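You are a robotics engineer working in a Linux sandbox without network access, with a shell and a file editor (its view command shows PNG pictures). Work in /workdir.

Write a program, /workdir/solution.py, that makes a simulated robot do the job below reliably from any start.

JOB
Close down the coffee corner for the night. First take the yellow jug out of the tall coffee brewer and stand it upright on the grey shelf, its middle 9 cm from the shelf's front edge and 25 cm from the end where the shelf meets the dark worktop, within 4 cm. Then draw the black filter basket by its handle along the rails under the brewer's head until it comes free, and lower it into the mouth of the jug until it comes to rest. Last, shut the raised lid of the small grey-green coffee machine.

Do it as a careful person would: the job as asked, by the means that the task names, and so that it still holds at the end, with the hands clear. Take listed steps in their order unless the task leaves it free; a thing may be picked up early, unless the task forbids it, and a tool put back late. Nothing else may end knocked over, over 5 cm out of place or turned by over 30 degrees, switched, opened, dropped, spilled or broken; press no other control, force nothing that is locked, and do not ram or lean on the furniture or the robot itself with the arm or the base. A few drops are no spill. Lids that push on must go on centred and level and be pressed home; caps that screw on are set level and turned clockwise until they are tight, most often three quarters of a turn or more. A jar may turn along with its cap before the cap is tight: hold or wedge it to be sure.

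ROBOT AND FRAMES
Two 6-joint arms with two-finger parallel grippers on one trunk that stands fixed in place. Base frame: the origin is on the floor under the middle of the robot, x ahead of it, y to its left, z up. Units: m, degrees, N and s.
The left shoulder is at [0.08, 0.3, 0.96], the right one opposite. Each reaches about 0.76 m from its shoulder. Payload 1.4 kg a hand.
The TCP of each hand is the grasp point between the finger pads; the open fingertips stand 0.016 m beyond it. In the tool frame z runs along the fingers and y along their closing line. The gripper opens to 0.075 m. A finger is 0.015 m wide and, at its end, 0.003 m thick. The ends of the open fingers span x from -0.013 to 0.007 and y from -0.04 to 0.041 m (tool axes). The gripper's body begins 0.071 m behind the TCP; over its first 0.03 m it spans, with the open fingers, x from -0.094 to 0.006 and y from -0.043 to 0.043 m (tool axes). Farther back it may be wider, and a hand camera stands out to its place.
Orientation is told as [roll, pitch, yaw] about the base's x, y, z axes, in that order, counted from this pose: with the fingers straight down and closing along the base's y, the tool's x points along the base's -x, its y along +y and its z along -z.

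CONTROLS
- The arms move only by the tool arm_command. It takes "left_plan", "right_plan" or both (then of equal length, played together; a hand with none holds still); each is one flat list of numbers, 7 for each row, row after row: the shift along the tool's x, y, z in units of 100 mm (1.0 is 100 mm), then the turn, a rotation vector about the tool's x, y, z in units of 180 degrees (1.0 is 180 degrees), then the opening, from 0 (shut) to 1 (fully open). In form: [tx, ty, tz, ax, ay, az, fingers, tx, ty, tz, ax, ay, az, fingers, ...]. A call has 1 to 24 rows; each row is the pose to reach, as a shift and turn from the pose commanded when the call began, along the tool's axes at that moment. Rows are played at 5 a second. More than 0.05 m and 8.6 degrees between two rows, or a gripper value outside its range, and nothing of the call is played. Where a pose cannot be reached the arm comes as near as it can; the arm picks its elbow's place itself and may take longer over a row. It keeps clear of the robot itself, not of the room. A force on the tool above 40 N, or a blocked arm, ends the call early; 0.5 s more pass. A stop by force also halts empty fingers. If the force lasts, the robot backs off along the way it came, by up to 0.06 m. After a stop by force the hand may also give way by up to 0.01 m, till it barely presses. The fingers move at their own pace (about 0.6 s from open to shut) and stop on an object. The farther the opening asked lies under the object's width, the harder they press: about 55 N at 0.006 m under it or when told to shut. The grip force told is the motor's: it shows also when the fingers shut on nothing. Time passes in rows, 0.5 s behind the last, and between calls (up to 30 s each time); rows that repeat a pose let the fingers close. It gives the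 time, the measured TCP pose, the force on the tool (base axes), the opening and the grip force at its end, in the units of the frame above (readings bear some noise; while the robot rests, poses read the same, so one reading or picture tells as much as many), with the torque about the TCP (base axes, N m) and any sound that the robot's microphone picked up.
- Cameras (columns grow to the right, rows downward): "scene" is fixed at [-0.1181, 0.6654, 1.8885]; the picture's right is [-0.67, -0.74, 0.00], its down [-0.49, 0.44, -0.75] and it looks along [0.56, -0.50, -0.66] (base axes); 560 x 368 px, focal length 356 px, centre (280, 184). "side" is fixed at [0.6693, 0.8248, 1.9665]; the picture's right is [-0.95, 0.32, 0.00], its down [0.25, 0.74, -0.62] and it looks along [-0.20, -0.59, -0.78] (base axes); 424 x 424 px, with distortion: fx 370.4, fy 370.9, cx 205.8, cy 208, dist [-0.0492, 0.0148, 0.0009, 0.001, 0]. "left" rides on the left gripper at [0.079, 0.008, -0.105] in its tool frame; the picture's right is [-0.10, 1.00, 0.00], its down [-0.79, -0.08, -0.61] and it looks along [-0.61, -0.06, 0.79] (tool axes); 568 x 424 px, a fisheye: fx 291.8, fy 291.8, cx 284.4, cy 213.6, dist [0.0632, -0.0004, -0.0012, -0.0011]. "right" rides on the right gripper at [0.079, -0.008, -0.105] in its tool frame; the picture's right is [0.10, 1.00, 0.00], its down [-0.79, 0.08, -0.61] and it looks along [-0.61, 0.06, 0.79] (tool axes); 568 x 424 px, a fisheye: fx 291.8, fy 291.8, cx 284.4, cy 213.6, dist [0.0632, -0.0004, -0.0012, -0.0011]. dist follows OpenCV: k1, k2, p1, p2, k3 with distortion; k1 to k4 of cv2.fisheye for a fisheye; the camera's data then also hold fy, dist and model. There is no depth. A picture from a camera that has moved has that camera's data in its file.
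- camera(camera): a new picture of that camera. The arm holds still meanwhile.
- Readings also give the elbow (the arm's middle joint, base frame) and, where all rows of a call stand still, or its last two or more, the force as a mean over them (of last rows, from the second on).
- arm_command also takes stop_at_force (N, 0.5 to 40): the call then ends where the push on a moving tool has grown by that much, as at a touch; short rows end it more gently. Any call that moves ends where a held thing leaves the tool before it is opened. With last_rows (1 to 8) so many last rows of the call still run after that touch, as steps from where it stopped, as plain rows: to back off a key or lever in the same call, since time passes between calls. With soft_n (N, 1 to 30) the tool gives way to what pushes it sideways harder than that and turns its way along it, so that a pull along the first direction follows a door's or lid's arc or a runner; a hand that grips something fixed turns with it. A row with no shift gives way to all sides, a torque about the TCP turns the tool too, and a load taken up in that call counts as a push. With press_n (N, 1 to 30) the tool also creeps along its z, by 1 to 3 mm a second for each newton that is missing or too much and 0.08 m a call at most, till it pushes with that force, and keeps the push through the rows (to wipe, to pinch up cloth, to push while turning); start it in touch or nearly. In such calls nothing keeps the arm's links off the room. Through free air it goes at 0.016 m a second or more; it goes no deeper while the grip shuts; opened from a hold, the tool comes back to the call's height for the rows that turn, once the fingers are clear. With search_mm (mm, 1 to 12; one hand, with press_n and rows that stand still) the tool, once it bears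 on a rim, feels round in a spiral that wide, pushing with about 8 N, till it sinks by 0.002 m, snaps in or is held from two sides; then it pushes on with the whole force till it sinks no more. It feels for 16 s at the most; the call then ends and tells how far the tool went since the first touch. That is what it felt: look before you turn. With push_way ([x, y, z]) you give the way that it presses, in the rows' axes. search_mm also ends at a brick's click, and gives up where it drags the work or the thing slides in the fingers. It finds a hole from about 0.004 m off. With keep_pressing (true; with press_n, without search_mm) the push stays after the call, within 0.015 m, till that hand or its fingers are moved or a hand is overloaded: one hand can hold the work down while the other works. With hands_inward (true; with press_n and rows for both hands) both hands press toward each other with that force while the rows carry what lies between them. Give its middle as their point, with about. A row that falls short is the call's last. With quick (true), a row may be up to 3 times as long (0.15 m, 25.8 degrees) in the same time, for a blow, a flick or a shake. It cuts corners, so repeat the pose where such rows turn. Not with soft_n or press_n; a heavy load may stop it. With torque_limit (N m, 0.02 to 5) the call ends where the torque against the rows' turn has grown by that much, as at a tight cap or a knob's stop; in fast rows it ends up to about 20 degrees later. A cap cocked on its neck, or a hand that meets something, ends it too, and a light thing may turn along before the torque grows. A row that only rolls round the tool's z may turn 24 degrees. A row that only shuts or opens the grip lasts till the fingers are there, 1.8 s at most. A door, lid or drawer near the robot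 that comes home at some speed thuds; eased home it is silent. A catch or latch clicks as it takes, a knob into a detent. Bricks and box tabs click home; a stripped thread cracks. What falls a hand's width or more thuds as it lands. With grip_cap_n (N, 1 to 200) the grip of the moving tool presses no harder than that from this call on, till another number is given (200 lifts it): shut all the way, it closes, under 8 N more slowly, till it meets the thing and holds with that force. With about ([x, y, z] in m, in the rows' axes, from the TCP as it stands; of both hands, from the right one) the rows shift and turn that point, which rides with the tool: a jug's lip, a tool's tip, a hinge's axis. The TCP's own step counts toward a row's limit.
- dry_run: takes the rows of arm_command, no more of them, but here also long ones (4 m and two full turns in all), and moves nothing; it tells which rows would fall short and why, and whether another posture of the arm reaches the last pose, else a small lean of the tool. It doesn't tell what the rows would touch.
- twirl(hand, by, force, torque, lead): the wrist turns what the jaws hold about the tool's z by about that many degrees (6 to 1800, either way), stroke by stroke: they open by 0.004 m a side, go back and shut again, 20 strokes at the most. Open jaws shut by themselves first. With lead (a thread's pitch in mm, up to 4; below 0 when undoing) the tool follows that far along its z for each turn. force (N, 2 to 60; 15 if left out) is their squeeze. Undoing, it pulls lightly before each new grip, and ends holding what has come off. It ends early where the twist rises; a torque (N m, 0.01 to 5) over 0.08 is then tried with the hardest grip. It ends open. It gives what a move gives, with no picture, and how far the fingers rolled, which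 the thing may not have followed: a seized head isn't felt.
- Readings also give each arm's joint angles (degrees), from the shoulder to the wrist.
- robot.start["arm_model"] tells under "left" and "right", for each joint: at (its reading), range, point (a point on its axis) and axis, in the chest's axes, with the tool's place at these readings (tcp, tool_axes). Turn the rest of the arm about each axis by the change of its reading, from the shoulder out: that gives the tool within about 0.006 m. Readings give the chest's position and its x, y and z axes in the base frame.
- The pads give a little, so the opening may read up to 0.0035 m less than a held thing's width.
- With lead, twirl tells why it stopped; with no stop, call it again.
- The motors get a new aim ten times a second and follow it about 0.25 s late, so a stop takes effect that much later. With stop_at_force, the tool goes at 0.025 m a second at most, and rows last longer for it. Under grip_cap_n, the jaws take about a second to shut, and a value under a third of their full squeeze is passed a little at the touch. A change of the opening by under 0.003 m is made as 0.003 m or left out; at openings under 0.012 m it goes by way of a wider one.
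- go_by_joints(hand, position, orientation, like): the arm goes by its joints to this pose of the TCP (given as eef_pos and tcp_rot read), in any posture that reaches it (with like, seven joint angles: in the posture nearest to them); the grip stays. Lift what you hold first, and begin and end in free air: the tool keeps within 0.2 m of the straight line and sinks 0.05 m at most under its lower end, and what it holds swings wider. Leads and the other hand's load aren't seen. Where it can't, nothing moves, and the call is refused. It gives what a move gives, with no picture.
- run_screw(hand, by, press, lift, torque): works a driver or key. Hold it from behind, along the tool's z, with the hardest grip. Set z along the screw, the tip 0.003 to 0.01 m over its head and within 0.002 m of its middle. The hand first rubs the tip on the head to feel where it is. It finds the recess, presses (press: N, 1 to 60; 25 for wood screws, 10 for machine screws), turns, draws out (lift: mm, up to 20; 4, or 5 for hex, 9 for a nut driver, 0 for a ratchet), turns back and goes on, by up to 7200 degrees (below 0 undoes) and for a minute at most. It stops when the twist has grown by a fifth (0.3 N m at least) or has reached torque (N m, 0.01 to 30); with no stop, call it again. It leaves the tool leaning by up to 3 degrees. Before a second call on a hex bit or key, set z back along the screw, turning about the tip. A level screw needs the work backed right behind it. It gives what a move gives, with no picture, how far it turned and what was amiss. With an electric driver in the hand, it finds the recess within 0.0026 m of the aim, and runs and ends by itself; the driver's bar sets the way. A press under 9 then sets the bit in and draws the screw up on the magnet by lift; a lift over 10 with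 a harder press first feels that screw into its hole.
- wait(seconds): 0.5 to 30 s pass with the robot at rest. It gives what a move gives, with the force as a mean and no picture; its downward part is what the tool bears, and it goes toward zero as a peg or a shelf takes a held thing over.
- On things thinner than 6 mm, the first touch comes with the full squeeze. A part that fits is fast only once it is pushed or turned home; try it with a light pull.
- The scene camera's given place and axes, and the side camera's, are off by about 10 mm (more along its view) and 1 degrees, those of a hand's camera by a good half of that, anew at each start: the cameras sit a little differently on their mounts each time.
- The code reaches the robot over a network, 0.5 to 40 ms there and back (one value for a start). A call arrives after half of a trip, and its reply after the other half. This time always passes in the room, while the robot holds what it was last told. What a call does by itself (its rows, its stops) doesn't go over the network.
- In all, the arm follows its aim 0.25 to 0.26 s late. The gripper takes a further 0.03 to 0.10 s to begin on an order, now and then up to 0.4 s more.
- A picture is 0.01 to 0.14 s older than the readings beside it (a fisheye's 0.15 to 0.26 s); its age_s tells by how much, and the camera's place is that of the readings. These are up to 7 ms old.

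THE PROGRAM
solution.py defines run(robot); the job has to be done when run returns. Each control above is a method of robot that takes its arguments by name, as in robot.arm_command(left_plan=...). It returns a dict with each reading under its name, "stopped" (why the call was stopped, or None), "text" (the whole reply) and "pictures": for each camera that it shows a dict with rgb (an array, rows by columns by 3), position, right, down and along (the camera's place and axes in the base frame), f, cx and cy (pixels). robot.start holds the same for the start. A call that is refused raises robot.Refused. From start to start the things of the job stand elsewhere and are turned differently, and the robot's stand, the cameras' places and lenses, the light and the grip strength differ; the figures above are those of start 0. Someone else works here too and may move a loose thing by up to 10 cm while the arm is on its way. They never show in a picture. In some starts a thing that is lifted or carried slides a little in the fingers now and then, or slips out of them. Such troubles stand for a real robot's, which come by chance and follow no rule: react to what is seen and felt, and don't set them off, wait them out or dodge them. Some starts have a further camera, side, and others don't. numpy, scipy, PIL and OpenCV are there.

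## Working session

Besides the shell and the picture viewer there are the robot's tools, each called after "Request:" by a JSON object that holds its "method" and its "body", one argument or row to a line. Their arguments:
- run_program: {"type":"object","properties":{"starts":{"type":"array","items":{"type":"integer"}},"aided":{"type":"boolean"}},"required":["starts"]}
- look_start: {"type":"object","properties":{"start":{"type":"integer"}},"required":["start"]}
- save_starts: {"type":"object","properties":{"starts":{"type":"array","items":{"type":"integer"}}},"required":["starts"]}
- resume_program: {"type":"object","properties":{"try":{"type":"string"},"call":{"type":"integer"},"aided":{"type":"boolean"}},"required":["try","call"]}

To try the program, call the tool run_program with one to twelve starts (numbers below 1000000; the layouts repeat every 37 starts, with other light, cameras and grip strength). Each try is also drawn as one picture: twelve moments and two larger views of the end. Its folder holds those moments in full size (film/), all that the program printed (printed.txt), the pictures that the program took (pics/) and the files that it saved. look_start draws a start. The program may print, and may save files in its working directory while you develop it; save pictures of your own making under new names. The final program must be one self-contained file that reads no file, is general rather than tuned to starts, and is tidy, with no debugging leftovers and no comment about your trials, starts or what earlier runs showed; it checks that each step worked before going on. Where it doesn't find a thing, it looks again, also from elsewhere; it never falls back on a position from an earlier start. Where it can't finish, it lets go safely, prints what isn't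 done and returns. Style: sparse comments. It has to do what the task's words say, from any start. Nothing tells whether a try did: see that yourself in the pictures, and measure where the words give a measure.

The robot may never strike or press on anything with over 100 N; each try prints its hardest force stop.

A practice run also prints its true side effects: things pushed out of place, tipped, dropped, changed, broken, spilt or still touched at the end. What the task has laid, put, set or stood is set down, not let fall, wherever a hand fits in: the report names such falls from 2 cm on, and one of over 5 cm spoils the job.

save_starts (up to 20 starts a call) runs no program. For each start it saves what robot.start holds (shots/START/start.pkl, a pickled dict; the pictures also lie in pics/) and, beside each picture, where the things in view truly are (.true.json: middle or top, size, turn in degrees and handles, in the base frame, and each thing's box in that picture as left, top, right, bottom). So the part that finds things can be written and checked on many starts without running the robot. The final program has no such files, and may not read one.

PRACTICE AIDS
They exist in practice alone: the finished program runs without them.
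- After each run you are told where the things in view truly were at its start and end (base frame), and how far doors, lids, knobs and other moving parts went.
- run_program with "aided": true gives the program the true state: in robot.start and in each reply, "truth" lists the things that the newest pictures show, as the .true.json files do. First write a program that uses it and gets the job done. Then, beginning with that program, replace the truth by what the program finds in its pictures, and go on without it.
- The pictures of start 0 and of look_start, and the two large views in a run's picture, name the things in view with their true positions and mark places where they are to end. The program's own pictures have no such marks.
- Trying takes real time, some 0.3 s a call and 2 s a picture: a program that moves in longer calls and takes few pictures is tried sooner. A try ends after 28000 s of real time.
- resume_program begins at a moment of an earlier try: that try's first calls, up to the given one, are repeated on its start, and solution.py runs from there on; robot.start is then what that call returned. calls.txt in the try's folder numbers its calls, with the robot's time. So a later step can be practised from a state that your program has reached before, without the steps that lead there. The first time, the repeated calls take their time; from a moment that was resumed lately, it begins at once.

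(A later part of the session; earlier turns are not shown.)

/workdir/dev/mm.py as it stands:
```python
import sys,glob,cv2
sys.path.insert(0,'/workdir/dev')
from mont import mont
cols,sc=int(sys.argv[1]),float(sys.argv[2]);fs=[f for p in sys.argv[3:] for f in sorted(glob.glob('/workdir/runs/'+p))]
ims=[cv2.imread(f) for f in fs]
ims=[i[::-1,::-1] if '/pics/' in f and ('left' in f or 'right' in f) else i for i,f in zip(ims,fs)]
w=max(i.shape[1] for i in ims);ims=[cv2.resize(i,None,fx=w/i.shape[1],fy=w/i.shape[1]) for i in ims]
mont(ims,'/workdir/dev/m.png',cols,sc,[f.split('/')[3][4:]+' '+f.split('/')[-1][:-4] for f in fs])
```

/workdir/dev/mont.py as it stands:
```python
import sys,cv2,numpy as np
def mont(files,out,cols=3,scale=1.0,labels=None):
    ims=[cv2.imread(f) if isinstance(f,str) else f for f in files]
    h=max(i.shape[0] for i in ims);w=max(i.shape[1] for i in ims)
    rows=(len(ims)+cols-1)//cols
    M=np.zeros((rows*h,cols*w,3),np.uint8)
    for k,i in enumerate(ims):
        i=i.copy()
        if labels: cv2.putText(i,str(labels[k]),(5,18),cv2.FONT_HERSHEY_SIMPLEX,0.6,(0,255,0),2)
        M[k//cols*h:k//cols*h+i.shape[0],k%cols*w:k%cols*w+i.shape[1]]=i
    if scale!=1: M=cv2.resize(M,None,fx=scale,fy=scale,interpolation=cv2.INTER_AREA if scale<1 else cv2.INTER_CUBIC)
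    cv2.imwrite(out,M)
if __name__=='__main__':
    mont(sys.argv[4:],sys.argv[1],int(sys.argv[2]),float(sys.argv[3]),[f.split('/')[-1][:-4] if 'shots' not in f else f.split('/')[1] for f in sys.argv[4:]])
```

```bash
cd /workdir; cat src/a_geo.py src/c_hand.py
```

```text
"""Closes down the coffee corner: jug onto the shelf, filter basket into the jug, pad machine's lid shut.

Room coordinates have the base's axes and start at the shelf's top front corner next to the dark worktop.
"""
import contextlib
import copy
import itertools
from collections import namedtuple

import cv2
import numpy as np
from scipy.sparse.csgraph import dijkstra
from scipy.spatial import KDTree
from scipy.spatial.transform import Rotation

X, Y, Z = np.eye(3)
DOWN = np.diag([-1.0, 1, -1])

SHELF_HEIGHT = 0.9
WALL_Y, BREWER_Y, MACHINE_Y = -0.961, -0.805, -0.588
PLATE_Z = 0.028
JUG_R, JUG_WALL, JUG_H = 0.0665, 0.004, 0.19
LOOP_R, LOOP_LOW, LOOP_HIGH, BAR_R = 0.109, 0.045, 0.165, 0.0075
JUG_GOAL = np.array([0.09, -0.25, 0])
BASKET_HOME = np.array([0.126, BREWER_Y, 0.401])
HANDLE_BOX = (-0.148, -0.0105, -0.008), (-0.062, 0.0105, 0.008)
EARS_BOX = (-0.058, -0.0865, 0.007), (0.058, 0.0865, 0.013)
HINGE, TAB_EDGE = np.array([0.225, MACHINE_Y, 0.285]), np.array([-0.162, 0, 0.017])
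LID_BOX = (-0.1417, -0.0671, 0), (0.0163, 0.0671, 0.0181)
UPPER_ARM, FOREARM, WRIST_LINK, HAND_LENGTH, HAND_OFFSET = 0.264, 0.2523, 0.0739, 0.1665, 0.0438
FULL_OPENING = 0.075

Load = namedtuple('Load', 'names frame balls middle weight')
Grip = namedtuple('Grip', 'part way opening width merit')


class Setback(Exception):
    """A step has not worked; it may be tried again."""


def norm(v):
    return np.linalg.norm(v, axis=-1)


def unit(v):
    return v / (norm(v)[..., None] + 1e-12)


def dot(a, b):
    return np.sum(a * b, -1)


def wrap(degrees):
    return (degrees + 180) % 360 - 180


def rot(axis, degrees):
    return Rotation.from_rotvec(np.radians(degrees) * axis).as_matrix()


def heading(degrees):
    return rot(Z, degrees)[:, 0]


def bearing(v):
    return np.degrees(np.arctan2(v[..., 1], v[..., 0]))


def pose(p=(0, 0, 0), R=np.eye(3)):
    T = np.eye(4)
    T[:3, :3], T[:3, 3] = R, p
    return T


def tool(p, azimuth, dip, roll=0):
    return pose(p, rot(Z, azimuth) @ rot(Y, dip - 90) @ DOWN @ rot(Z, roll))


def shifted(T, v):
    return pose(v) @ T


def backed(T, distance):
    return T @ pose(-distance * Z)


def carry(T, points):
    return points @ T[:3, :3].T + T[:3, 3]


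def inverse(T):
    return np.linalg.inv(T)


def gap(A, B):
    turn = Rotation.from_matrix(A[:3, :3].T @ B[:3, :3]).magnitude()
    return norm(A[:3, 3] - B[:3, 3]), np.degrees(turn)


def nearest(poses, T):
    return np.argmin([np.dot(gap(T, other), (1, 0.002)) for other in poses])


def tilt(T):
    return np.degrees(np.arccos(np.clip(T[2, 2], -1, 1)))


def between(way, step=0.02, turn=5):
    """The poses along straight lines through the given ones, the first left out."""
    poses = []
    for A, B in zip(way, way[1:]):
        distance, angle = gap(A, B)
        count = max(1, int(np.ceil(max(distance / step, angle / turn))))
        share = np.arange(1, count + 1)[:, None] / count
        spin = Rotation.from_matrix(A[:3, :3].T @ B[:3, :3]).as_rotvec()
        T = np.tile(np.eye(4), (count, 1, 1))
        T[:, :3, :3] = A[:3, :3] @ Rotation.from_rotvec(share * spin).as_matrix()
        T[:, :3, 3] = A[:3, 3] + share * (B[:3, 3] - A[:3, 3])
        poses.append(T)
    return np.concatenate(poses)


def posture(base, T):
    """For many tool poses: the room left to the arm's limits (mm or degrees) and where its joints lie."""
    p, x, z = T[:, :3, 3], T[:, :3, 0], T[:, :3, 2]
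    wrist = p - HAND_OFFSET * x - HAND_LENGTH * z
    out = unit((wrist - base) * [1, 1, 0])
    across = np.cross(Z, out)
    link = unit(z - dot(z, across)[:, None] * across)
    knuckle = wrist - WRIST_LINK * link
    shoulder = base + 0.02 * out
    far, high = dot(knuckle - shoulder, out), knuckle[:, 2] - base[2]
    stretch = np.hypot(far, high)
    bend = np.arccos(np.clip((stretch ** 2 - UPPER_ARM ** 2 - FOREARM ** 2) / (2 * UPPER_ARM * FOREARM), -1, 1))
    rise = np.arctan2(high, far) + np.arctan2(FOREARM * np.sin(bend), UPPER_ARM + FOREARM * np.cos(bend))
    under = np.cross(across, link)
    pitch = wrap(np.degrees(rise - bend - np.arctan2(link[:, 2], dot(link, out))) - 13.8)
    yaw = np.degrees(np.arcsin(np.clip(dot(z, across), -1, 1)))
    roll = np.degrees(np.arctan2(dot(x, np.cross(z, under)), dot(x, under)))
    room = np.min([(UPPER_ARM + FOREARM - stretch) * 1000, 178 - np.degrees(rise), 161 - np.degrees(bend),
                   88 - abs(pitch), 88 - abs(yaw), 118 - abs(roll), (dot(wrist - base, out) - 0.035) * 500], 0)
    elbow = shoulder + UPPER_ARM * (np.cos(rise)[:, None] * out + np.sin(rise)[:, None] * Z)
    return room, dict(shoulder=shoulder, elbow=elbow, knuckle=knuckle, wrist=wrist, link=link, across=across, up=-under)


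def braced(base, T, load):
    """The poses to command so that the arm sags to the given ones under a load."""
    j, raised = posture(base, T)[1], T.copy()
    weight_at = (T @ load.frame @ [*load.middle, 1])[:, :3]
    joints = [(T[:, :3, 2], 'wrist', 10), (j['up'], 'wrist', 10), (j['across'], 'knuckle', 40),
              (j['across'], 'elbow', 80), (j['across'], 'shoulder', 80)]
    for axis, name, stiffness in joints:
        torque = dot(axis, np.cross(weight_at - j[name], load.weight * Z))
        spin = Rotation.from_rotvec(axis * torque[:, None] / stiffness)
        raised[:, :3, :3] = spin.as_matrix() @ raised[:, :3, :3]
        raised[:, :3, 3] = j[name] + spin.apply(raised[:, :3, 3] - j[name])
    return raised


def beads(a, b, count, radius):
    return np.c_[np.linspace(a, b, count), np.full(count, radius)]


def finger_balls(opening):
    parts = []
    for sign in (1, -1):
        def at(x, y, z):
            return x, sign * (opening / 2 + y), z
        parts += [beads(at(0.005, 0.001, 0.015), at(0.005, 0.001, -0.05), 9, 0.0015),
                  beads(at(-0.008, 0.001, 0.015), at(-0.046, 0.001, -0.042), 7, 0.0015),
                  beads(at(0.005, 0.005, -0.015), at(0.005, 0.02, -0.052), 5, 0.002)]
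    return np.concatenate(parts)


def palm_balls(opening):
    parts = [beads((-0.044, 0, -0.095), (-0.044, 0, -0.17), 4, 0.031),
             beads((-0.082, 0, -0.08), (-0.082, 0, -0.088), 2, 0.014),
             beads((0.02, 0, -0.11), (0.06, 0, -0.11), 3, 0.008),
             beads((0.088, -0.006, -0.11), (0.088, 0.006, -0.11), 2, 0.02)]
    for y, z in [(0, -0.067), (0.02, -0.067), (0.037, -0.067), (opening / 2 + 0.016, -0.058)]:
        parts += [beads((0, sign * y, z), (-0.088, sign * y, z), 6, 0.007) for sign in {1, -1 if y else 1}]
    return np.concatenate(parts)


def placed(T, balls):
    centres = np.einsum('nij,mj->nmi', T[:, :3, :3], balls[:, :3]) + T[:, None, :3, 3]
    return np.concatenate([centres, np.broadcast_to(balls[:, 3:], centres.shape[:2] + (1,))], -1)


def arm_balls(j):
    links = ('shoulder', 'elbow', 5, 0.045), ('elbow', 'knuckle', 8, 0.04), ('knuckle', 'wrist', 3, 0.034)
    balls = [(j[a] + k / count * (j[b] - j[a]), radius) for a, b, count, radius in links for k in range(count)]
    balls.append((j['wrist'] + 0.062 * j['up'], 0.036))
    for angle in np.arange(10) * np.pi / 5:
        out = np.cos(angle) * j['link'] + np.sin(angle) * j['across']
        balls.append((j['wrist'] + 0.089 * j['up'] + 0.028 * out, 0.008))
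    return np.stack([np.c_[centre, np.full(len(centre), radius)] for centre, radius in balls], 1)


def basket_load(grip):
    parts = [beads((-0.053, y, 0.008), (0.053, y, 0.008), 4, 0.007) for y in (-0.082, 0.082)]
    for angle in range(0, 360, 30):
        parts.append(beads(0.022 * heading(angle) - 0.063 * Z, 0.057 * heading(angle) + 0.007 * Z, 3, 0.008))
    return Load(('basket',), inverse(grip), np.concatenate(parts), (-0.02, 0, -0.02), 2.2)


def jug_load(grip, basket=None):
    parts = [beads((LOOP_R, 0, LOOP_LOW), (LOOP_R, 0, LOOP_HIGH), 5, BAR_R)]
    for angle in range(0, 360, 20):
        side = (JUG_R - 0.008) * heading(angle)
        parts.append(beads(side + 0.008 * Z, side + (JUG_H - 0.008) * Z, 4, 0.008))
    if basket is None:
        return Load(('jug',), inverse(grip), np.concatenate(parts), (0.005, 0, 0.08), 3.1)
    parts.append(placed(basket[None], np.r_[basket_load(grip).balls, beads(-0.14 * X, -0.07 * X, 4, 0.012)])[0])
    return Load(('jug', 'basket'), inverse(grip), np.concatenate(parts), (0, 0, 0.12), 5.3)


def to_box(P, lo, hi):
    return np.sqrt(sum((P[..., k] - np.clip(P[..., k], lo[k], hi[k])) ** 2 for k in range(3)))


def to_drum(P, x, y, z0, z1, r0, r1):
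    height = np.clip(P[..., 2], z0, z1)
    side = np.hypot(P[..., 0] - x, P[..., 1] - y) - r0 - (r1 - r0) * (height - z0) / (z1 - z0)
    return np.hypot(np.maximum(side, 0), P[..., 2] - height)


def to_jug_wall(P):
    side = np.hypot(P[..., 0], P[..., 1]) - JUG_R + JUG_WALL / 2
    return np.hypot(side, P[..., 2] - np.clip(P[..., 2], 0, JUG_H)) - JUG_WALL / 2


def to_jug_loop(P):
    bars = [to_box(P, (JUG_R, 0, z), (LOOP_R, 0, z)) for z in (LOOP_LOW, LOOP_HIGH)]
    return np.min(bars + [to_box(P, (LOOP_R, 0, LOOP_LOW), (LOOP_R, 0, LOOP_HIGH))], 0) - BAR_R


def to_jug(P):
    return np.minimum(to_jug_wall(P), to_jug_loop(P))


def to_basket(P):
    return np.min([to_drum(P, 0, 0, -0.071, 0.015, 0.03, 0.065), to_box(P, *HANDLE_BOX), to_box(P, *EARS_BOX)], 0)


def to_lid(P):
    return np.minimum(to_box(P, *LID_BOX), to_box(P, (-0.16, -0.02, -0.015), (-0.14, 0.02, 0.012)))


def centred(y, x0, x1, half, z0, z1):
    return (x0, y - half, z0), (x1, y + half, z1)


FLOORS = [((0, WALL_Y, -0.9), (0.41, 0, 0)), ((-0.21, 0, -0.9), (0.41, 1, 0)),
          centred(BREWER_Y, 0.027, 0.38, 0.098, 0, PLATE_Z)]
WALL_AND_PLUG = [((0.008, -1.5, -0.9), (1, WALL_Y, 1.5)), ((0.012, WALL_Y, 0.05), (0.12, -0.95, 0.14)),
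                 ((0.048, WALL_Y, 0.01), (0.092, -0.925, 0.125))]
BREWER = [centred(BREWER_Y, 0.22, 0.38, 0.099, 0, 0.45), centred(BREWER_Y, 0.027, 0.38, 0.101, 0.43, 0.56),
          *(centred(BREWER_Y + rail, 0.049, 0.22, 0.015, 0.4, 0.43) for rail in (0.085, -0.085)),
          centred(BREWER_Y - 0.062, 0.018, 0.03, 0.012, 0.48, 0.504)]
MACHINE = [centred(MACHINE_Y, 0.08, 0.35, 0.069, 0.165, 0.268), centred(MACHINE_Y, 0.071, 0.08, 0.012, 0.188, 0.212),
           centred(MACHINE_Y, 0.19, 0.35, 0.069, 0, 0.27), centred(MACHINE_Y, 0.067, 0.35, 0.075, 0, 0.022),
           centred(MACHINE_Y, 0.1, 0.17, 0.025, 0.14, 0.17)]
AIRPOT, AIRPOT_HANDLE = (0.275, -0.407, 0, 0.41, 0.076, 0.076), (0.173, -0.461, 0.08, 0.27, 0.015, 0.015)
KITCHEN_ROLL = 0.325, -0.27, 0, 0.255, 0.053, 0.053


def to_floors(P):
    return np.min([to_box(P, *box) for box in FLOORS], 0)


def to_furniture(P):
    distance, near = np.full(P.shape[:-1], 0.1), P[..., 0] > -0.09
    Q = np.asfortranarray(P[near])
    distance[near] = np.min([to_box(Q, *box) for box in WALL_AND_PLUG + BREWER + MACHINE]
                            + [to_drum(Q, *drum) for drum in (AIRPOT, AIRPOT_HANDLE, KITCHEN_ROLL)], 0)
    return distance


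def lid_pose(angle):
    return pose(HINGE, rot(Y, angle))


def in_rails(basket):
    return pose((min(basket[0, 3], BASKET_HOME[0]), *BASKET_HOME[1:]))


def clearance(balls, distance, frame=np.eye(4)):
    return (distance(carry(inverse(frame), balls[..., :3])) - balls[..., 3]).min(-1)


from b_see import *

LEANS = np.array([pose(R=rot(sign * axis, angle)) for angle in range(15) for axis in (Z, Y, X) for sign in (1, -1)])


class Hand:
    """One arm. Its readings are off a little; the offset is learnt anew from each look at the corner."""

    def __init__(self, robot, name, origin):
        self.robot, self.name, self.origin = robot, name, origin
        self.side = 1 if name == 'left' else -1
        self.base = np.array([0.06, 0.3 * self.side, 0.96]) - origin
        self.shift, self.turn = np.zeros(3), np.eye(3)
        self.read(robot.start)
        self.aim, self.grip, self.load, self.clicked = self.reading, self.opening, None, False
        self.mount = camera_mount(robot.start['pictures'][name], self.side, self.opening)

    def read(self, reply):
        turn = Rotation.from_euler('xyz', reply[self.name + '_tcp_rot'], degrees=True).as_matrix()
        self.reading = pose(reply[self.name + '_eef_pos'] - self.origin, turn @ DOWN)
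        self.opening, self.joints = reply[self.name + '_opening'], reply[self.name + '_joint angles']

    @property
    def T(self):
        return self.true(self.reading)

    @property
    def held(self):
        return self.T @ self.load.frame

    def near_base(self, azimuth):
        return tool(self.base + 0.26 * heading(azimuth) + 0.19 * Z, azimuth, 50)

    def true(self, reading):
        return pose(reading[:3, 3] + self.shift, self.turn @ reading[:3, :3])

    def as_read(self, T):
        reading = np.array(T)
        reading[..., :3, :3], reading[..., :3, 3] = self.turn.T @ T[..., :3, :3], T[..., :3, 3] - self.shift
        return reading

    def commands(self, poses, load):
        return self.as_read(poses) if load is None else braced(self.base, self.as_read(poses), load)

    def room_left(self, poses, load=None):
        return posture(self.base, self.commands(poses, load))[0]

    def holding_at(self, frame):
        """The tool pose that puts the held thing there, leaning it a little if the arm's limits ask for that."""
        options = pose(frame[:3, 3]) @ LEANS @ pose(R=frame[:3, :3]) @ inverse(self.load.frame)
        return options[np.argmax(self.room_left(options, self.load) > 2)]

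    def balls(self, poses, opening):
        """The fingers, and the rest of the arm, as balls."""
        arm = arm_balls(posture(self.base + self.shift, poses)[1])
        return placed(poses, finger_balls(opening)), np.concatenate([placed(poses, palm_balls(opening)), arm], 1)

    def play(self, aims):
        for first in range(0, len(aims), 24):
            rows = inverse(self.aim) @ aims[first:first + 24]
            plan = np.c_[10 * rows[:, :3, 3], Rotation.from_matrix(rows[:, :3, :3]).as_rotvec() / np.pi,
                         np.full(len(rows), min(self.grip / FULL_OPENING, 1))]
            try:
                reply = self.robot.arm_command(**{self.name + '_plan': plan.ravel().tolist()})
            except self.robot.Refused as refusal:
                raise Setback(f'the {self.name} arm would not move ({refusal})')
            self.read(reply)
            self.clicked |= 'click' in reply['text']
            self.aim = aims[first:first + 24][-1]
            trouble = reply['stopped'] or 'out of reach' in reply['text'] and 'at the end of its reach'
            if trouble:
                only_sagged = self.load and 'blocked;' in trouble and gap(self.reading, self.aim)[0] < 0.075
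                self.renew_aim()
                if not only_sagged:
                    raise Setback(f'the {self.name} arm came to a halt ({trouble})')

    def renew_aim(self):
        """Rows count from the commanded pose, which a stop changes; so a known one is commanded outright."""
        self.aim = self.commands(self.T[None], self.load)[0]
        turn = Rotation.from_matrix(self.aim[:3, :3] @ DOWN).as_euler('xyz', degrees=True)
        with contextlib.suppress(self.robot.Refused):
            self.read(self.robot.go_by_joints(hand=self.name, position=(self.aim[:3, 3] + self.origin).tolist(),
                                              orientation=turn.tolist(), like=list(self.joints)))

    def command(self, way, step=0.02, turn=5, rest=2):
        aims = between([self.aim, *way], step, turn)
        self.play(np.concatenate([aims] + [aims[-1:]] * rest))

    def move(self, *way, **pace):
        self.command(self.commands(np.array(way), self.load), **pace)

    def confirm(self, target):
        distance, angle = gap(self.T, target)
        if distance > 0.04 or angle > 9:
            raise Setback(f'the {self.name} hand is held up')

    def settle(self, target, within=0.002):
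        """Works off the friction and sag that keep the tool from its target."""
        wanted = self.as_read(target)
        for _ in range(2):
            self.confirm(target)
            distance, angle = gap(self.reading, wanted)
            shift, turn = (wanted - self.reading)[:3, 3], wanted[:3, :3] @ self.reading[:3, :3].T
            aim = pose(self.aim[:3, 3] + shift, turn @ self.aim[:3, :3])
            if (distance < within and angle < 500 * within) or gap(aim, self.reading)[0] > 0.045:
                return
            self.command([aim])

        self.grip = opening
        self.play(np.array([self.aim] * 4))

    def holds(self, grip):
        return self.grip == 0 and grip.width[0] < self.opening < grip.width[1]

    def look(self):
        view = Camera(self.robot.camera(camera=self.name)['pictures'][self.name], self.mount)
        for part in hand_parts(self.side, self.opening):
            view.blot(part)
        return view.at(self.T @ self.mount)

    def align(self, view, shape, spread=(0.007, 0.03)):
        """Learns the readings' offset from where the corner shows; gives the match and the corrected view."""
        match, fitted = locate(shape, view, view.grey, np.repeat(spread, 3), self.T[:3, 3])
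        if match < 0.4:
            return match, view
        T = fitted.T @ inverse(self.mount)
        self.shift, self.turn = T[:3, 3] - self.reading[:3, 3], T[:3, :3] @ self.reading[:3, :3].T
        return match, fitted
```

```bash
cd /workdir; cat src/d_plan.py; cat dev/dbg.py
```

```text
from c_hand import *

TURNS = np.arange(-150, 151, 10)


def loop_grips(deep, hooked=0):
    """Grips on the upright bar of the jug's handle, in the jug's frame: deep ones, or with the fingertips only.

    Those with a finger through the loop, in which the jug cannot swing down, earn the extra merit that is given.
    """
    asides = range(-110, 111, 10) if deep else [sign * aside for aside in range(90, 121, 4) for sign in (1, -1)]
    for aside, dip, height in itertools.product(asides, (0, 10, 20), (0.125, 0.09)):
        T = tool((LOOP_R, 0, height), 180 + aside, dip) @ pose((0.006 if deep else -0.006) * Z)
        way, opening = [backed(T, 0.08), T], 0.05 if abs(aside) < 50 else 0.038 if deep else 0.03
        poses = between(way, 0.01)
        room = clearance(placed(poses, np.r_[palm_balls(opening), finger_balls(opening)]), to_jug).min()
        if room > (0.002 if deep else -0.002):
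            merit = min(room, 0.008) + 0.1 * height - 0.0001 * dip - 0.005 * (not deep)
            yield Grip('loop', way, opening, (0.011, 0.019), merit + hooked * np.clip(abs(aside) / 30 - 1, 0, 1))


def rim_grips():
    """Slanting pinches on the jug's wall, good enough to turn it where it stands. The steeper, the firmer."""
    merits = {15: -0.02, 20: 0, 25: 0.005, 35: 0.01}
    for angle, side, dip in itertools.product(range(0, 360, 10), (1, -1), merits):
        s, c = np.sin(np.radians(dip)), np.cos(np.radians(dip))
        depth, azimuth = 0.05 * s, angle - 90 * side
        tip, rear = 0.016 * c + 0.008 * s, 0.016 * c - 0.006 * s - depth * c / s
        radius = (JUG_R + np.sqrt((JUG_R - JUG_WALL) ** 2 - (tip - rear) ** 2 / 4)) / 2
        height = JUG_H - depth + 0.016 * s + 0.006 * c
        T = tool(radius * heading(angle) - (tip + rear) / 2 * heading(azimuth) + height * Z, azimuth, dip)
        if clearance(placed(T[None], finger_balls(0.036)), to_jug_loop)[0] > 0.015:
            way = [shifted(backed(T, 0.09), 0.01 * Z), shifted(backed(T, 0.03), 0.007 * Z), T]
            yield Grip('rim', way, 0.036, (0.003, 0.02), merits[dip])


def basket_grips(depth):
    """Grips on the basket's handle, in the basket's frame: from both sides, or from above and below."""
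    poses = [(tool((depth - 0.119, 0, -0.002), 0, dip), 0.002 - 0.0001 * abs(dip - 5)) for dip in range(-20, 21, 5)]
    poses += [(tool((depth - 0.123, 0, 0), aside, 0, roll), -0.00002 * abs(aside))
              for aside in range(-60, 61, 10) for roll in (90, -90)]
    return [Grip('handle', [backed(T, 0.055), T], 0.048, (0.01, 0.028), merit) for T, merit in poses]


def strung(*corners, step=0.03):
    return between([pose(p) for p in corners], step)[:, :3, 3]


class Planner:
    """What is known of the room, and ways for the hands through it."""

    def __init__(self, hands):
        self.hands, self.lid, self.basket, self.jug = hands, 60, pose(BASKET_HOME), None

    def other(self, hand):
        return self.hands[self.hands[0] is hand]

    def home(self, hand):
        return hand.near_base(bearing(JUG_GOAL - hand.base) + 25 if hand.side > 0 else -35)

    def leeway(self, hand, poses, opening, load=None, touching=()):
        """For each tool pose, the room to the arm's limits and the gap to the nearest obstacle."""
        room = hand.room_left(poses, load)
        gaps, usable = np.full(len(poses), -1.0), room > 0
        if not usable.any():
            return room, gaps
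        own = np.concatenate(hand.balls(poses[usable], opening), 1)
        held = own[:, :0] if load is None else placed(poses[usable] @ load.frame, load.balls)
        balls = np.concatenate([own, held], 1)
        found = [clearance(own, to_floors), clearance(balls, to_furniture)]
        things = ('lid', to_lid, lid_pose(self.lid)), ('basket', to_basket, self.basket), ('jug', to_jug, self.jug)
        for name, distance, frame in things:
            if frame is not None and name not in (*touching, *(load.names if load else ())):
                found.append(clearance(balls, distance, frame))
        other = self.other(hand)
        centres = other.balls(self.home(other)[None], 0.04)[1][0, :, :3]
        found.append(clearance(balls, lambda P: KDTree(centres).query(P, distance_upper_bound=0.15)[0] - 0.045))
        gaps[usable] = np.min(found, 0)
        return room, gaps

    def route(self, hand, goal):
        """A way for an empty hand: straight if that is free, else the shortest through a web of free poses."""
        start, opening = hand.T, max(hand.opening, hand.grip)
        room, gaps = self.leeway(hand, np.array([start, goal]), opening)
        ends = np.array([start[:3, 3], goal[:3, 3]])

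        def free(A, B):
            poses = between([A, B], 0.015, 6)
            away = norm(poses[:, None, :3, 3] - ends)
            has_room, has_gap = self.leeway(hand, poses, opening)
            needed = np.minimum((gaps - 0.004 + 0.1 * away).min(1), 0.025)
            return has_room.min() > min(4, room.min() - 1) and np.all(has_gap > needed)

        if free(start, goal):
            return [goal]
        random = np.random.default_rng(0)
        line = np.concatenate([between([start, goal], 0.01)] + [[start, goal]] * 4)
        vias = [pose(T[:3, 3] + scale * random.normal(0, 0.08, 3),
                     rot(unit(random.normal(size=3)), scale * 25) @ T[:3, :3])
                for T, scale in zip(random.choice(line, 1500), random.uniform(0.15, 1.5, 1500))]
        vias = np.array([hand.near_base(azimuth) for azimuth in range(-80, 81, 10)] + vias)
        has_room, has_gap = self.leeway(hand, vias, opening)
        nodes = np.concatenate([[start, goal], vias[(has_room > 10) & (has_gap > 0.03)][:250]])
        features = np.c_[nodes[:, :3, 3], 0.12 * nodes[:, :3, :3].reshape(-1, 9)]
        lengths, checked = norm(features[:, None] - features) ** 2 + 0.015, set()
        for _ in range(300):
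            came, path = dijkstra(lengths, indices=1, return_predecessors=True)[1], [0]
            while path[-1] > 1 or len(path) == 1:
                path.append(came[path[-1]])
            if path[-1] < 0:
                break
            for a, b in set(zip(path, path[1:])) - checked:
                if free(nodes[a], nodes[b]):
                    checked.add((a, b))
                else:
                    lengths[a, b] = lengths[b, a] = np.inf
            if checked.issuperset(zip(path, path[1:])):
                return list(nodes[path[1:]])
        raise Setback(f'the {hand.name} hand has no free way')

    def usable_grips(self, name, grips, least, count):
        """For each hand, the best grips that it can take where the thing is now, as (score, hand, grip)."""
        choices = []
        for hand in self.hands:
            found = []
            for grip in grips:
                ends = getattr(self, name) @ np.array(grip.way)
                if hand.room_left(ends).min() > 8:
                    room, gaps = self.leeway(hand, between([ends[0], *ends], 0.02), grip.opening, touching=(name,))
                    if room.min() > 8 and gaps.min() > least:
                        found.append((min(gaps.min(), 0.02) + 0.0003 * min(room.min(), 25) + grip.merit, hand, grip))
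            choices += sorted(found, key=lambda choice: -choice[0])[:count]
        return choices

    def strain(self, hand, poses, opening, load=None, touching=()):
        room, gaps = self.leeway(hand, poses, opening, load, touching)
        strain = np.maximum(1 - gaps / 0.025, 0) ** 2 + np.maximum(1 - room / 25, 0) ** 2
        return np.where((room > 5) & (gaps > 0.002), strain, np.inf)

    def steer(self, hand, grip, load, yaw, places, final_cost):
        """Takes a held thing upright through the places, turning it as the arm needs; gives the cost and its poses."""
        def turned(spots):
            frames = np.tile(np.array([pose(R=rot(Z, yaw + turn)) for turn in TURNS]), (len(spots), 1, 1))
            frames[:, :3, 3] = np.repeat(spots, len(TURNS), 0)
            return frames

        retreats = turned(places[-1:]) @ grip.way[0]
        ending = final_cost(yaw + TURNS) + self.strain(hand, retreats, grip.opening, touching=load.names)
        if np.isinf(ending.min()):
            return np.inf, None
        spots, index = np.unique(places, axis=0, return_inverse=True)
        strains = self.strain(hand, turned(spots) @ inverse(load.frame), 0.02, load).reshape(len(spots), -1)
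        total, came = np.where(TURNS == 0, 0, np.inf), []
        for costs in (strains / np.bincount(index.ravel())[:, None] ** 0.5)[index.ravel()]:
            options = np.array([np.r_[np.inf, total[:-1]] + 0.02, total, np.r_[total[1:], np.inf] + 0.02])
            total = options.min(0) + costs
            came.append(options.argmin(0) - 1)
        total = total + ending
        if np.isinf(total.min()):
            return np.inf, None
        ks = [total.argmin()]
        for steps in came[::-1]:
            ks.append(ks[-1] + steps[ks[-1]])
        turns = np.convolve(np.pad(TURNS[ks[::-1]], 1, 'edge'), np.ones(3) / 3, 'valid')[1:]
        return total.min(), [pose(place, rot(Z, yaw + turn)) for place, turn in zip(places, turns)]

    def best_carry(self, name, choices, make_load, places, final_cost=np.zeros_like):
        """Of the (score, hand, grip) choices, the one with the cheapest carry: hand, grip and the thing's poses."""
        best, yaw = (np.inf, None, None, None), bearing(getattr(self, name)[:3, 0])
        for score, hand, grip in choices:
            cost, frames = self.steer(hand, grip, make_load(grip.way[-1]), yaw, places, final_cost)
            if cost - 200 * score < best[0]:
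                best = cost - 200 * score, hand, grip, frames
        return best[1:]
import pickle,builtins
LOG=open('log.txt','w',buffering=1)
def log(*a): builtins.print(*a,file=LOG)
def print(*a,**k): log(*a);builtins.print(*a)
np.set_printoptions(precision=3,suppress=True,linewidth=160)
class Spy:
    def __init__(s,robot): s.r=robot;s.start=robot.start;s.Refused=robot.Refused;s.truth={};s.n=0;s.last=robot.start;s.note(robot.start)
    def note(s,r):
        for t in r.get('truth',None) or []: s.truth[t['name']]=t
        if 'left_eef_pos' in r: s.last=r
    def __getattr__(s,k):
        def f(**kw):
            r=getattr(s.r,k)(**kw);s.note(r);s.n+=1
            if r.get('stopped') or 'out of reach' in r['text']: print('  STOP',s.n,r.get('stopped') or r['text'].split('time_s')[0][:200])
            if 'sound' in r['text'] or 'heard' in r['text']: (log if 'click' in r['text'] else print)('  SOUND',s.n,[l for l in r['text'].split('\n') if 'sound' in l or 'heard' in l])
            return r
        return f
def ang(T): return np.round([bearing(T[:3,2]),-np.degrees(np.arcsin(T[2,2]))],1)
def tell(h,tag=''):
    log(h.robot.n,tag,h.name,'p',h.T[:3,3],'az,dip',ang(h.T),'lag',np.round(1000*(h.reading[:3,3]-h.aim[:3,3]),1),'F',h.robot.last[h.name+'_force'],'open',h.opening,h.robot.last[h.name+'_grasp_force'])
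def offs(h): return f'shift {np.round(1000*h.shift,1)} turn {np.round(Rotation.from_matrix(h.turn).as_rotvec(degrees=True),1)}'
def jstr(J): return f'{J[:3,3]} yaw {bearing(J[:3,0]):.1f} tilt {tilt(J):.1f} toward {bearing(J[:3,2]):.0f}'
def true_origin(robot): return np.array(robot.truth['coffee shelf']['top'])+[-.11,.37,0] if 'coffee pad machine' not in robot.truth else np.array(robot.truth['coffee pad machine']['centre'])-[0.207,-0.588,0.135]
def true_of(robot,jug):
    j=robot.truth.get('yellow coffee jug' if jug else 'mesh filter basket')
    if not j: return ''
    c=np.array(j['centre'])-true_origin(robot)-(.026*heading(j['yaw'])+.095*Z if jug else -.042*heading(j['yaw']+90)-.028*Z)
    return f"truth {c} yaw {j['yaw']+(0 if jug else 90)} tilt {j['tilt']}"
def drawn(view,shapes,k=2):
    im=cv2.resize((255*(view.rgb[...,::-1]/255.)**.7).astype(np.uint8),None,fx=k,fy=k,interpolation=cv2.INTER_CUBIC)
    for shape,frame,image in shapes:
        P,uv,nn,sh=shape.seen(view.within(frame))
        if not len(P): continue
        off,w=find_edges(getattr(view,image),uv,nn,sh,2)
        for u,n,o,ww in zip(uv*k,nn,off,w):
            t=np.array([-n[1],n[0]])*1.5*k
            cv2.line(im,tuple((u-t).astype(int)),tuple((u+t).astype(int)),(0,255,0) if ww>.3 and abs(o)<1 else (0,0,255),1,cv2.LINE_AA)
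    cs,_=cv2.findContours(view.blind,cv2.RETR_LIST,cv2.CHAIN_APPROX_SIMPLE);cv2.drawContours(im,[c*k for c in cs],-1,(255,128,0),1)
    return im[::-1,::-1].copy() if view.fisheye else im
def keep(robot,tag,view,*shapes,**extra):
    cv2.imwrite(f'v{robot.n:03d}_{tag}.jpg',drawn(view,shapes))
    pickle.dump(dict(rgb=view.rgb,T=view.T,blind=np.packbits(view.blind),focal=view.focal,centre=view.centre,dist=view.dist,fisheye=view.fisheye,truth=robot.truth,**extra),open(f'v{robot.n:03d}_{tag}.pkl','wb'))
```

```bash
cd /workdir; sed -n '/^96 \|^97 /,/^118 /p' runs/042_start189/log.txt | cut -c1-190 | head -120
```

```text
96 err [ 2.7  2.5 -8.3] 1.0 right p [-0.03  -0.363  0.17 ] az,dip [ 40.4 -15.7] lag [ 2.7  2.5 -8.3] F [3.7, 4.7, -0.2] open 0.0476 0.0
-- park t 170.5
97 err [1.4 1.9 0.8] 0.4 right p [-0.135 -0.995  0.251] az,dip [-35.1  49.7] lag [1.4 1.9 0.8] F [-1.0, 1.4, -2.7] open 0.0476 0.0
98 err [-3.5 -2.1 -1.6] 0.8 left p [-0.101 -0.321  0.266] az,dip [19.  42.1] lag [-3.5 -2.1 -1.6] F [-0.7, 1.9, -4.0] open 0.0749 0.1
99 align left 0.68 shift [-34.4 -23.2  -4.6] turn [ 1.   1.4 -2.4]
99   fit jug 0.89 [ 0.1   -0.254 -0.   ] yaw 0.0 tilt 0.0 toward -71 | was [ 0.106 -0.252  0.   ] | 
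99   fit jug 0.9 [ 0.1   -0.253 -0.   ] yaw -172.4 tilt 0.0 toward -69 | was [ 0.106 -0.247  0.   ] | 
99   fit jug 0.89 [ 0.1   -0.254 -0.   ] yaw 18.0 tilt 0.0 toward -77 | was [ 0.1   -0.253 -0.   ] | 
99   fit basket 0.48 [ 0.104 -0.253  0.192] yaw -128.5 tilt 3.5 toward 26 | was [ 0.102 -0.25   0.19 ] | 
100 err [-3.  -0.5 -0.6] 0.3 left p [-0.101 -0.182  0.267] az,dip [-20.   42.3] lag [-3.  -0.5 -0.6] F [-1.7, -2.4, -4.0] open 0.0749 0.0
101 align left 0.62 shift [-33.  -23.7  -3.5] turn [-0.  -0.6 -2.2]
101   fit jug 0.59 [ 0.066 -0.246  0.   ] yaw -0.0 tilt 0.1 toward -113 | was [ 0.052 -0.24   0.   ] | 
101   fit jug 0.3 [ 0.074 -0.25   0.   ] yaw 18.0 tilt 0.0 toward 54 | was [ 0.1   -0.254  0.   ] | 
101   fit jug 0.81 [ 0.1   -0.254  0.   ] yaw -1.5 tilt 0.0 toward -90 | was [ 0.086 -0.255 -0.   ] | 
101   fit jug 0.53 [ 0.07  -0.248 -0.   ] yaw -1.5 tilt 0.0 toward -56 | was [ 0.086 -0.255 -0.   ] | 
-- park t 181.4
102 err [-2.3 -1.4 -0.4] 0.8 left p [-0.115 -0.14   0.25 ] az,dip [23.7 49.7] lag [-2.3 -1.4 -0.4] F [-2.0, -0.3, -2.8] open 0.0749 0.1
103 err [-0.3 -2.9 -2. ] 0.9 right p [-0.196 -0.641  0.248] az,dip [53.1 50.7] lag [-0.3 -2.9 -2. ] F [-1.1, -1.8, -2.9] open 0.0745 0.0
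104 align right 0.75 shift [-32.4 -24.2  -2.4] turn [ 0.1  0.8 -2.5]
104   fit jug 0.8 [ 0.102 -0.253 -0.001] yaw 0.0 tilt 0.0 toward 156 | was [ 0.106 -0.246  0.   ] | 
104   fit jug 0.81 [ 0.099 -0.255 -0.   ] yaw 14.9 tilt 0.0 toward 132 | was [ 0.087 -0.256  0.   ] | 
104   fit jug 0.81 [ 0.1   -0.254  0.   ] yaw 10.5 tilt 0.0 toward -84 | was [ 0.085 -0.254  0.   ] | 
104   fit jug 0.62 [ 0.069 -0.248 -0.   ] yaw 22.1 tilt 0.0 toward -98 | was [ 0.085 -0.254  0.   ] | 
104   fit jug 0.82 [ 0.099 -0.255 -0.   ] yaw 15.3 tilt 0.0 toward 140 | was [ 0.085 -0.254  0.   ] | 
105 err [-0.2 -2.7  3.4] 0.2 right p [-0.094 -0.407  0.215] az,dip [40.2 27.8] lag [-0.2 -2.7  3.4] F [2.8, 3.1, 3.8] open 0.0745 0.0
106 align right 0.76 shift [-33.9 -26.2  -7.9] turn [-0.2  1.6 -1.5]
106   fit jug 0.61 [ 0.062 -0.277  0.001] yaw -0.0 tilt 0.1 toward 110 | was [ 0.058 -0.282  0.   ] | 
106   fit jug 0.59 [ 0.097 -0.256  0.001] yaw 18.0 tilt 0.1 toward 99 | was [ 0.089 -0.256  0.   ] | 
106   fit jug 0.79 [ 0.099 -0.254  0.001] yaw 36.0 tilt 0.0 toward -120 | was [ 0.071 -0.271  0.   ] | 
106   fit jug 0.36 [ 0.07  -0.249  0.001] yaw 34.6 tilt 0.0 toward -114 | was [ 0.071 -0.271  0.   ] | 
106   fit jug 0.69 [ 0.097 -0.258  0.001] yaw 36.0 tilt 0.0 toward 164 | was [ 0.071 -0.271  0.   ] | 
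106   fit jug 0.6 [ 0.063 -0.276  0.001] yaw 36.0 tilt 0.1 toward 109 | was [ 0.071 -0.271  0.   ] | 
SURVEY [ 0.063 -0.276] 42 
-- move_jug t 192.6
  !! plan_jug no hand can get at the jug
  !! move_jug no hand can get at the jug
  !! move_jug no hand can get at the jug
Trying again, as no hand can get at the jug.
-- park t 192.6
107 err [-0.3 -1.4 -0.8] 0.4 right p [-0.137 -0.998  0.249] az,dip [-35.3  49.7] lag [-0.3 -1.4 -0.8] F [-1.4, 1.2, -4.5] open 0.0745 0.0
108 err [-5.1 -1.5 -0. ] 0.7 left p [-0.103 -0.32   0.268] az,dip [19.1 42.2] lag [-5.1 -1.5 -0. ] F [-1.0, 2.1, -4.1] open 0.0749 0.1
109 align left 0.68 shift [-34.5 -23.1  -4.5] turn [ 1.   1.5 -2.3]
109   fit jug 0.84 [ 0.1   -0.253 -0.   ] yaw 0.0 tilt 0.0 toward -55 | was [ 0.106 -0.252  0.   ] | 
109   fit jug 0.81 [ 0.099 -0.254  0.   ] yaw 42.0 tilt 0.0 toward -123 | was [ 0.063 -0.276  0.   ] | 
109   fit jug 0.84 [ 0.1   -0.253 -0.   ] yaw 16.5 tilt 0.0 toward -61 | was [ 0.1   -0.253 -0.   ] | 
109   fit basket 0.52 [ 0.104 -0.253  0.192] yaw -130.0 tilt 3.4 toward 30 | was [ 0.103 -0.25   0.19 ] | 
110 err [-2.8 -1.1 -1.4] 0.4 left p [-0.101 -0.183  0.267] az,dip [-20.2  42.2] lag [-2.8 -1.1 -1.4] F [-0.5, -3.2, -3.1] open 0.0749 0.0
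111 align left 0.63 shift [-32.8 -23.8  -3.6] turn [-0.  -0.6 -2.2]
111   fit jug 0.59 [ 0.065 -0.246 -0.   ] yaw -0.0 tilt 0.1 toward -111 | was [ 0.052 -0.24   0.   ] | 
111   fit jug 0.31 [ 0.073 -0.25   0.   ] yaw 16.6 tilt 0.0 toward 56 | was [ 0.1   -0.253  0.   ] | 
111   fit jug 0.83 [ 0.1   -0.254  0.   ] yaw -3.0 tilt 0.0 toward -88 | was [ 0.086 -0.255 -0.   ] | 
111   fit jug 0.55 [ 0.069 -0.248 -0.   ] yaw -3.0 tilt 0.0 toward -80 | was [ 0.086 -0.255 -0.   ] | 
-- park t 205.7
112 err [-2.6 -1.4  0.1] 0.8 left p [-0.116 -0.141  0.25 ] az,dip [24.  49.6] lag [-2.6 -1.4  0.1] F [-1.6, -0.4, -2.0] open 0.0749 0.0
113 err [-0.4 -5.5 -1.3] 0.8 right p [-0.196 -0.644  0.249] az,dip [53.3 50.7] lag [-0.4 -5.5 -1.3] F [-0.7, -1.9, -3.3] open 0.0745 0.1
114 align right 0.75 shift [-31.9 -24.7  -2.7] turn [-0.   0.8 -2.5]
114   fit jug 0.79 [ 0.099 -0.256  0.   ] yaw -0.0 tilt 0.0 toward 157 | was [ 0.094 -0.264  0.   ] | 
114   fit jug 0.8 [ 0.099 -0.255 -0.   ] yaw 15.0 tilt 0.0 toward 134 | was [ 0.086 -0.256  0.   ] | 
114   fit jug 0.84 [ 0.1   -0.254  0.   ] yaw 10.5 tilt 0.0 toward -84 | was [ 0.085 -0.254 -0.   ] | 
114   fit jug 0.62 [ 0.069 -0.248 -0.   ] yaw 22.2 tilt 0.0 toward -101 | was [ 0.085 -0.254 -0.   ] | 
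114   fit jug 0.82 [ 0.099 -0.256 -0.   ] yaw 15.5 tilt 0.0 toward 143 | was [ 0.085 -0.254 -0.   ] | 
115 err [-0.9 -4.8 -0.4] 0.8 right p [-0.095 -0.409  0.212] az,dip [40.1 28.6] lag [-0.9 -4.8 -0.4] F [-1.8, -4.4, -3.0] open 0.0745 0.1
116 align right 0.74 shift [-33.  -24.8  -5.7] turn [ 0.4  1.2 -1.5]
116   fit jug 0.61 [ 0.061 -0.277  0.   ] yaw -0.0 tilt 0.1 toward 112 | was [ 0.058 -0.282  0.   ] | 
116   fit jug 0.61 [ 0.097 -0.256  0.001] yaw 18.0 tilt 0.1 toward 98 | was [ 0.089 -0.256  0.   ] | 
116   fit jug 0.81 [ 0.099 -0.254  0.001] yaw 36.0 tilt 0.0 toward -110 | was [ 0.071 -0.271  0.   ] | 
116   fit jug 0.61 [ 0.069 -0.248  0.   ] yaw 22.6 tilt 0.0 toward -98 | was [ 0.071 -0.271  0.   ] | 
116   fit jug 0.7 [ 0.097 -0.258  0.001] yaw 36.0 tilt 0.0 toward 167 | was [ 0.071 -0.271  0.   ] | 
116   fit jug 0.6 [ 0.062 -0.276  0.001] yaw 36.0 tilt 0.1 toward 111 | was [ 0.071 -0.271  0.   ] | 
SURVEY [ 0.081 -0.256] 9 
-- shut_lid t 217.1
117 err [-1.5 -0.5 -0.4] 0.6 right p [ 0.078 -0.61   0.454] az,dip [ 15.1 -16.6] lag [-1.5 -0.5 -0.4] F [-3.1, -2.3, -3.5] open 0.0144 0.1
118 align right 0.71 shift [-34.4 -20.2  -4.9] turn [1.6 1.2 1. ]
```

```bash
cd /workdir; python dev/mm.py 4 0.4 '042_start189/v099_jug.jpg' '042_start189/v101_jug.jpg' '042_start189/v104_jug.jpg' '042_start189/v106_jug.jpg' '042_start189/v109_jug.jpg' '042_start189/v111_jug.jpg' '042_start189/v114_jug.jpg' '042_start189/v116_jug.jpg'
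```

```text
(no output)
```

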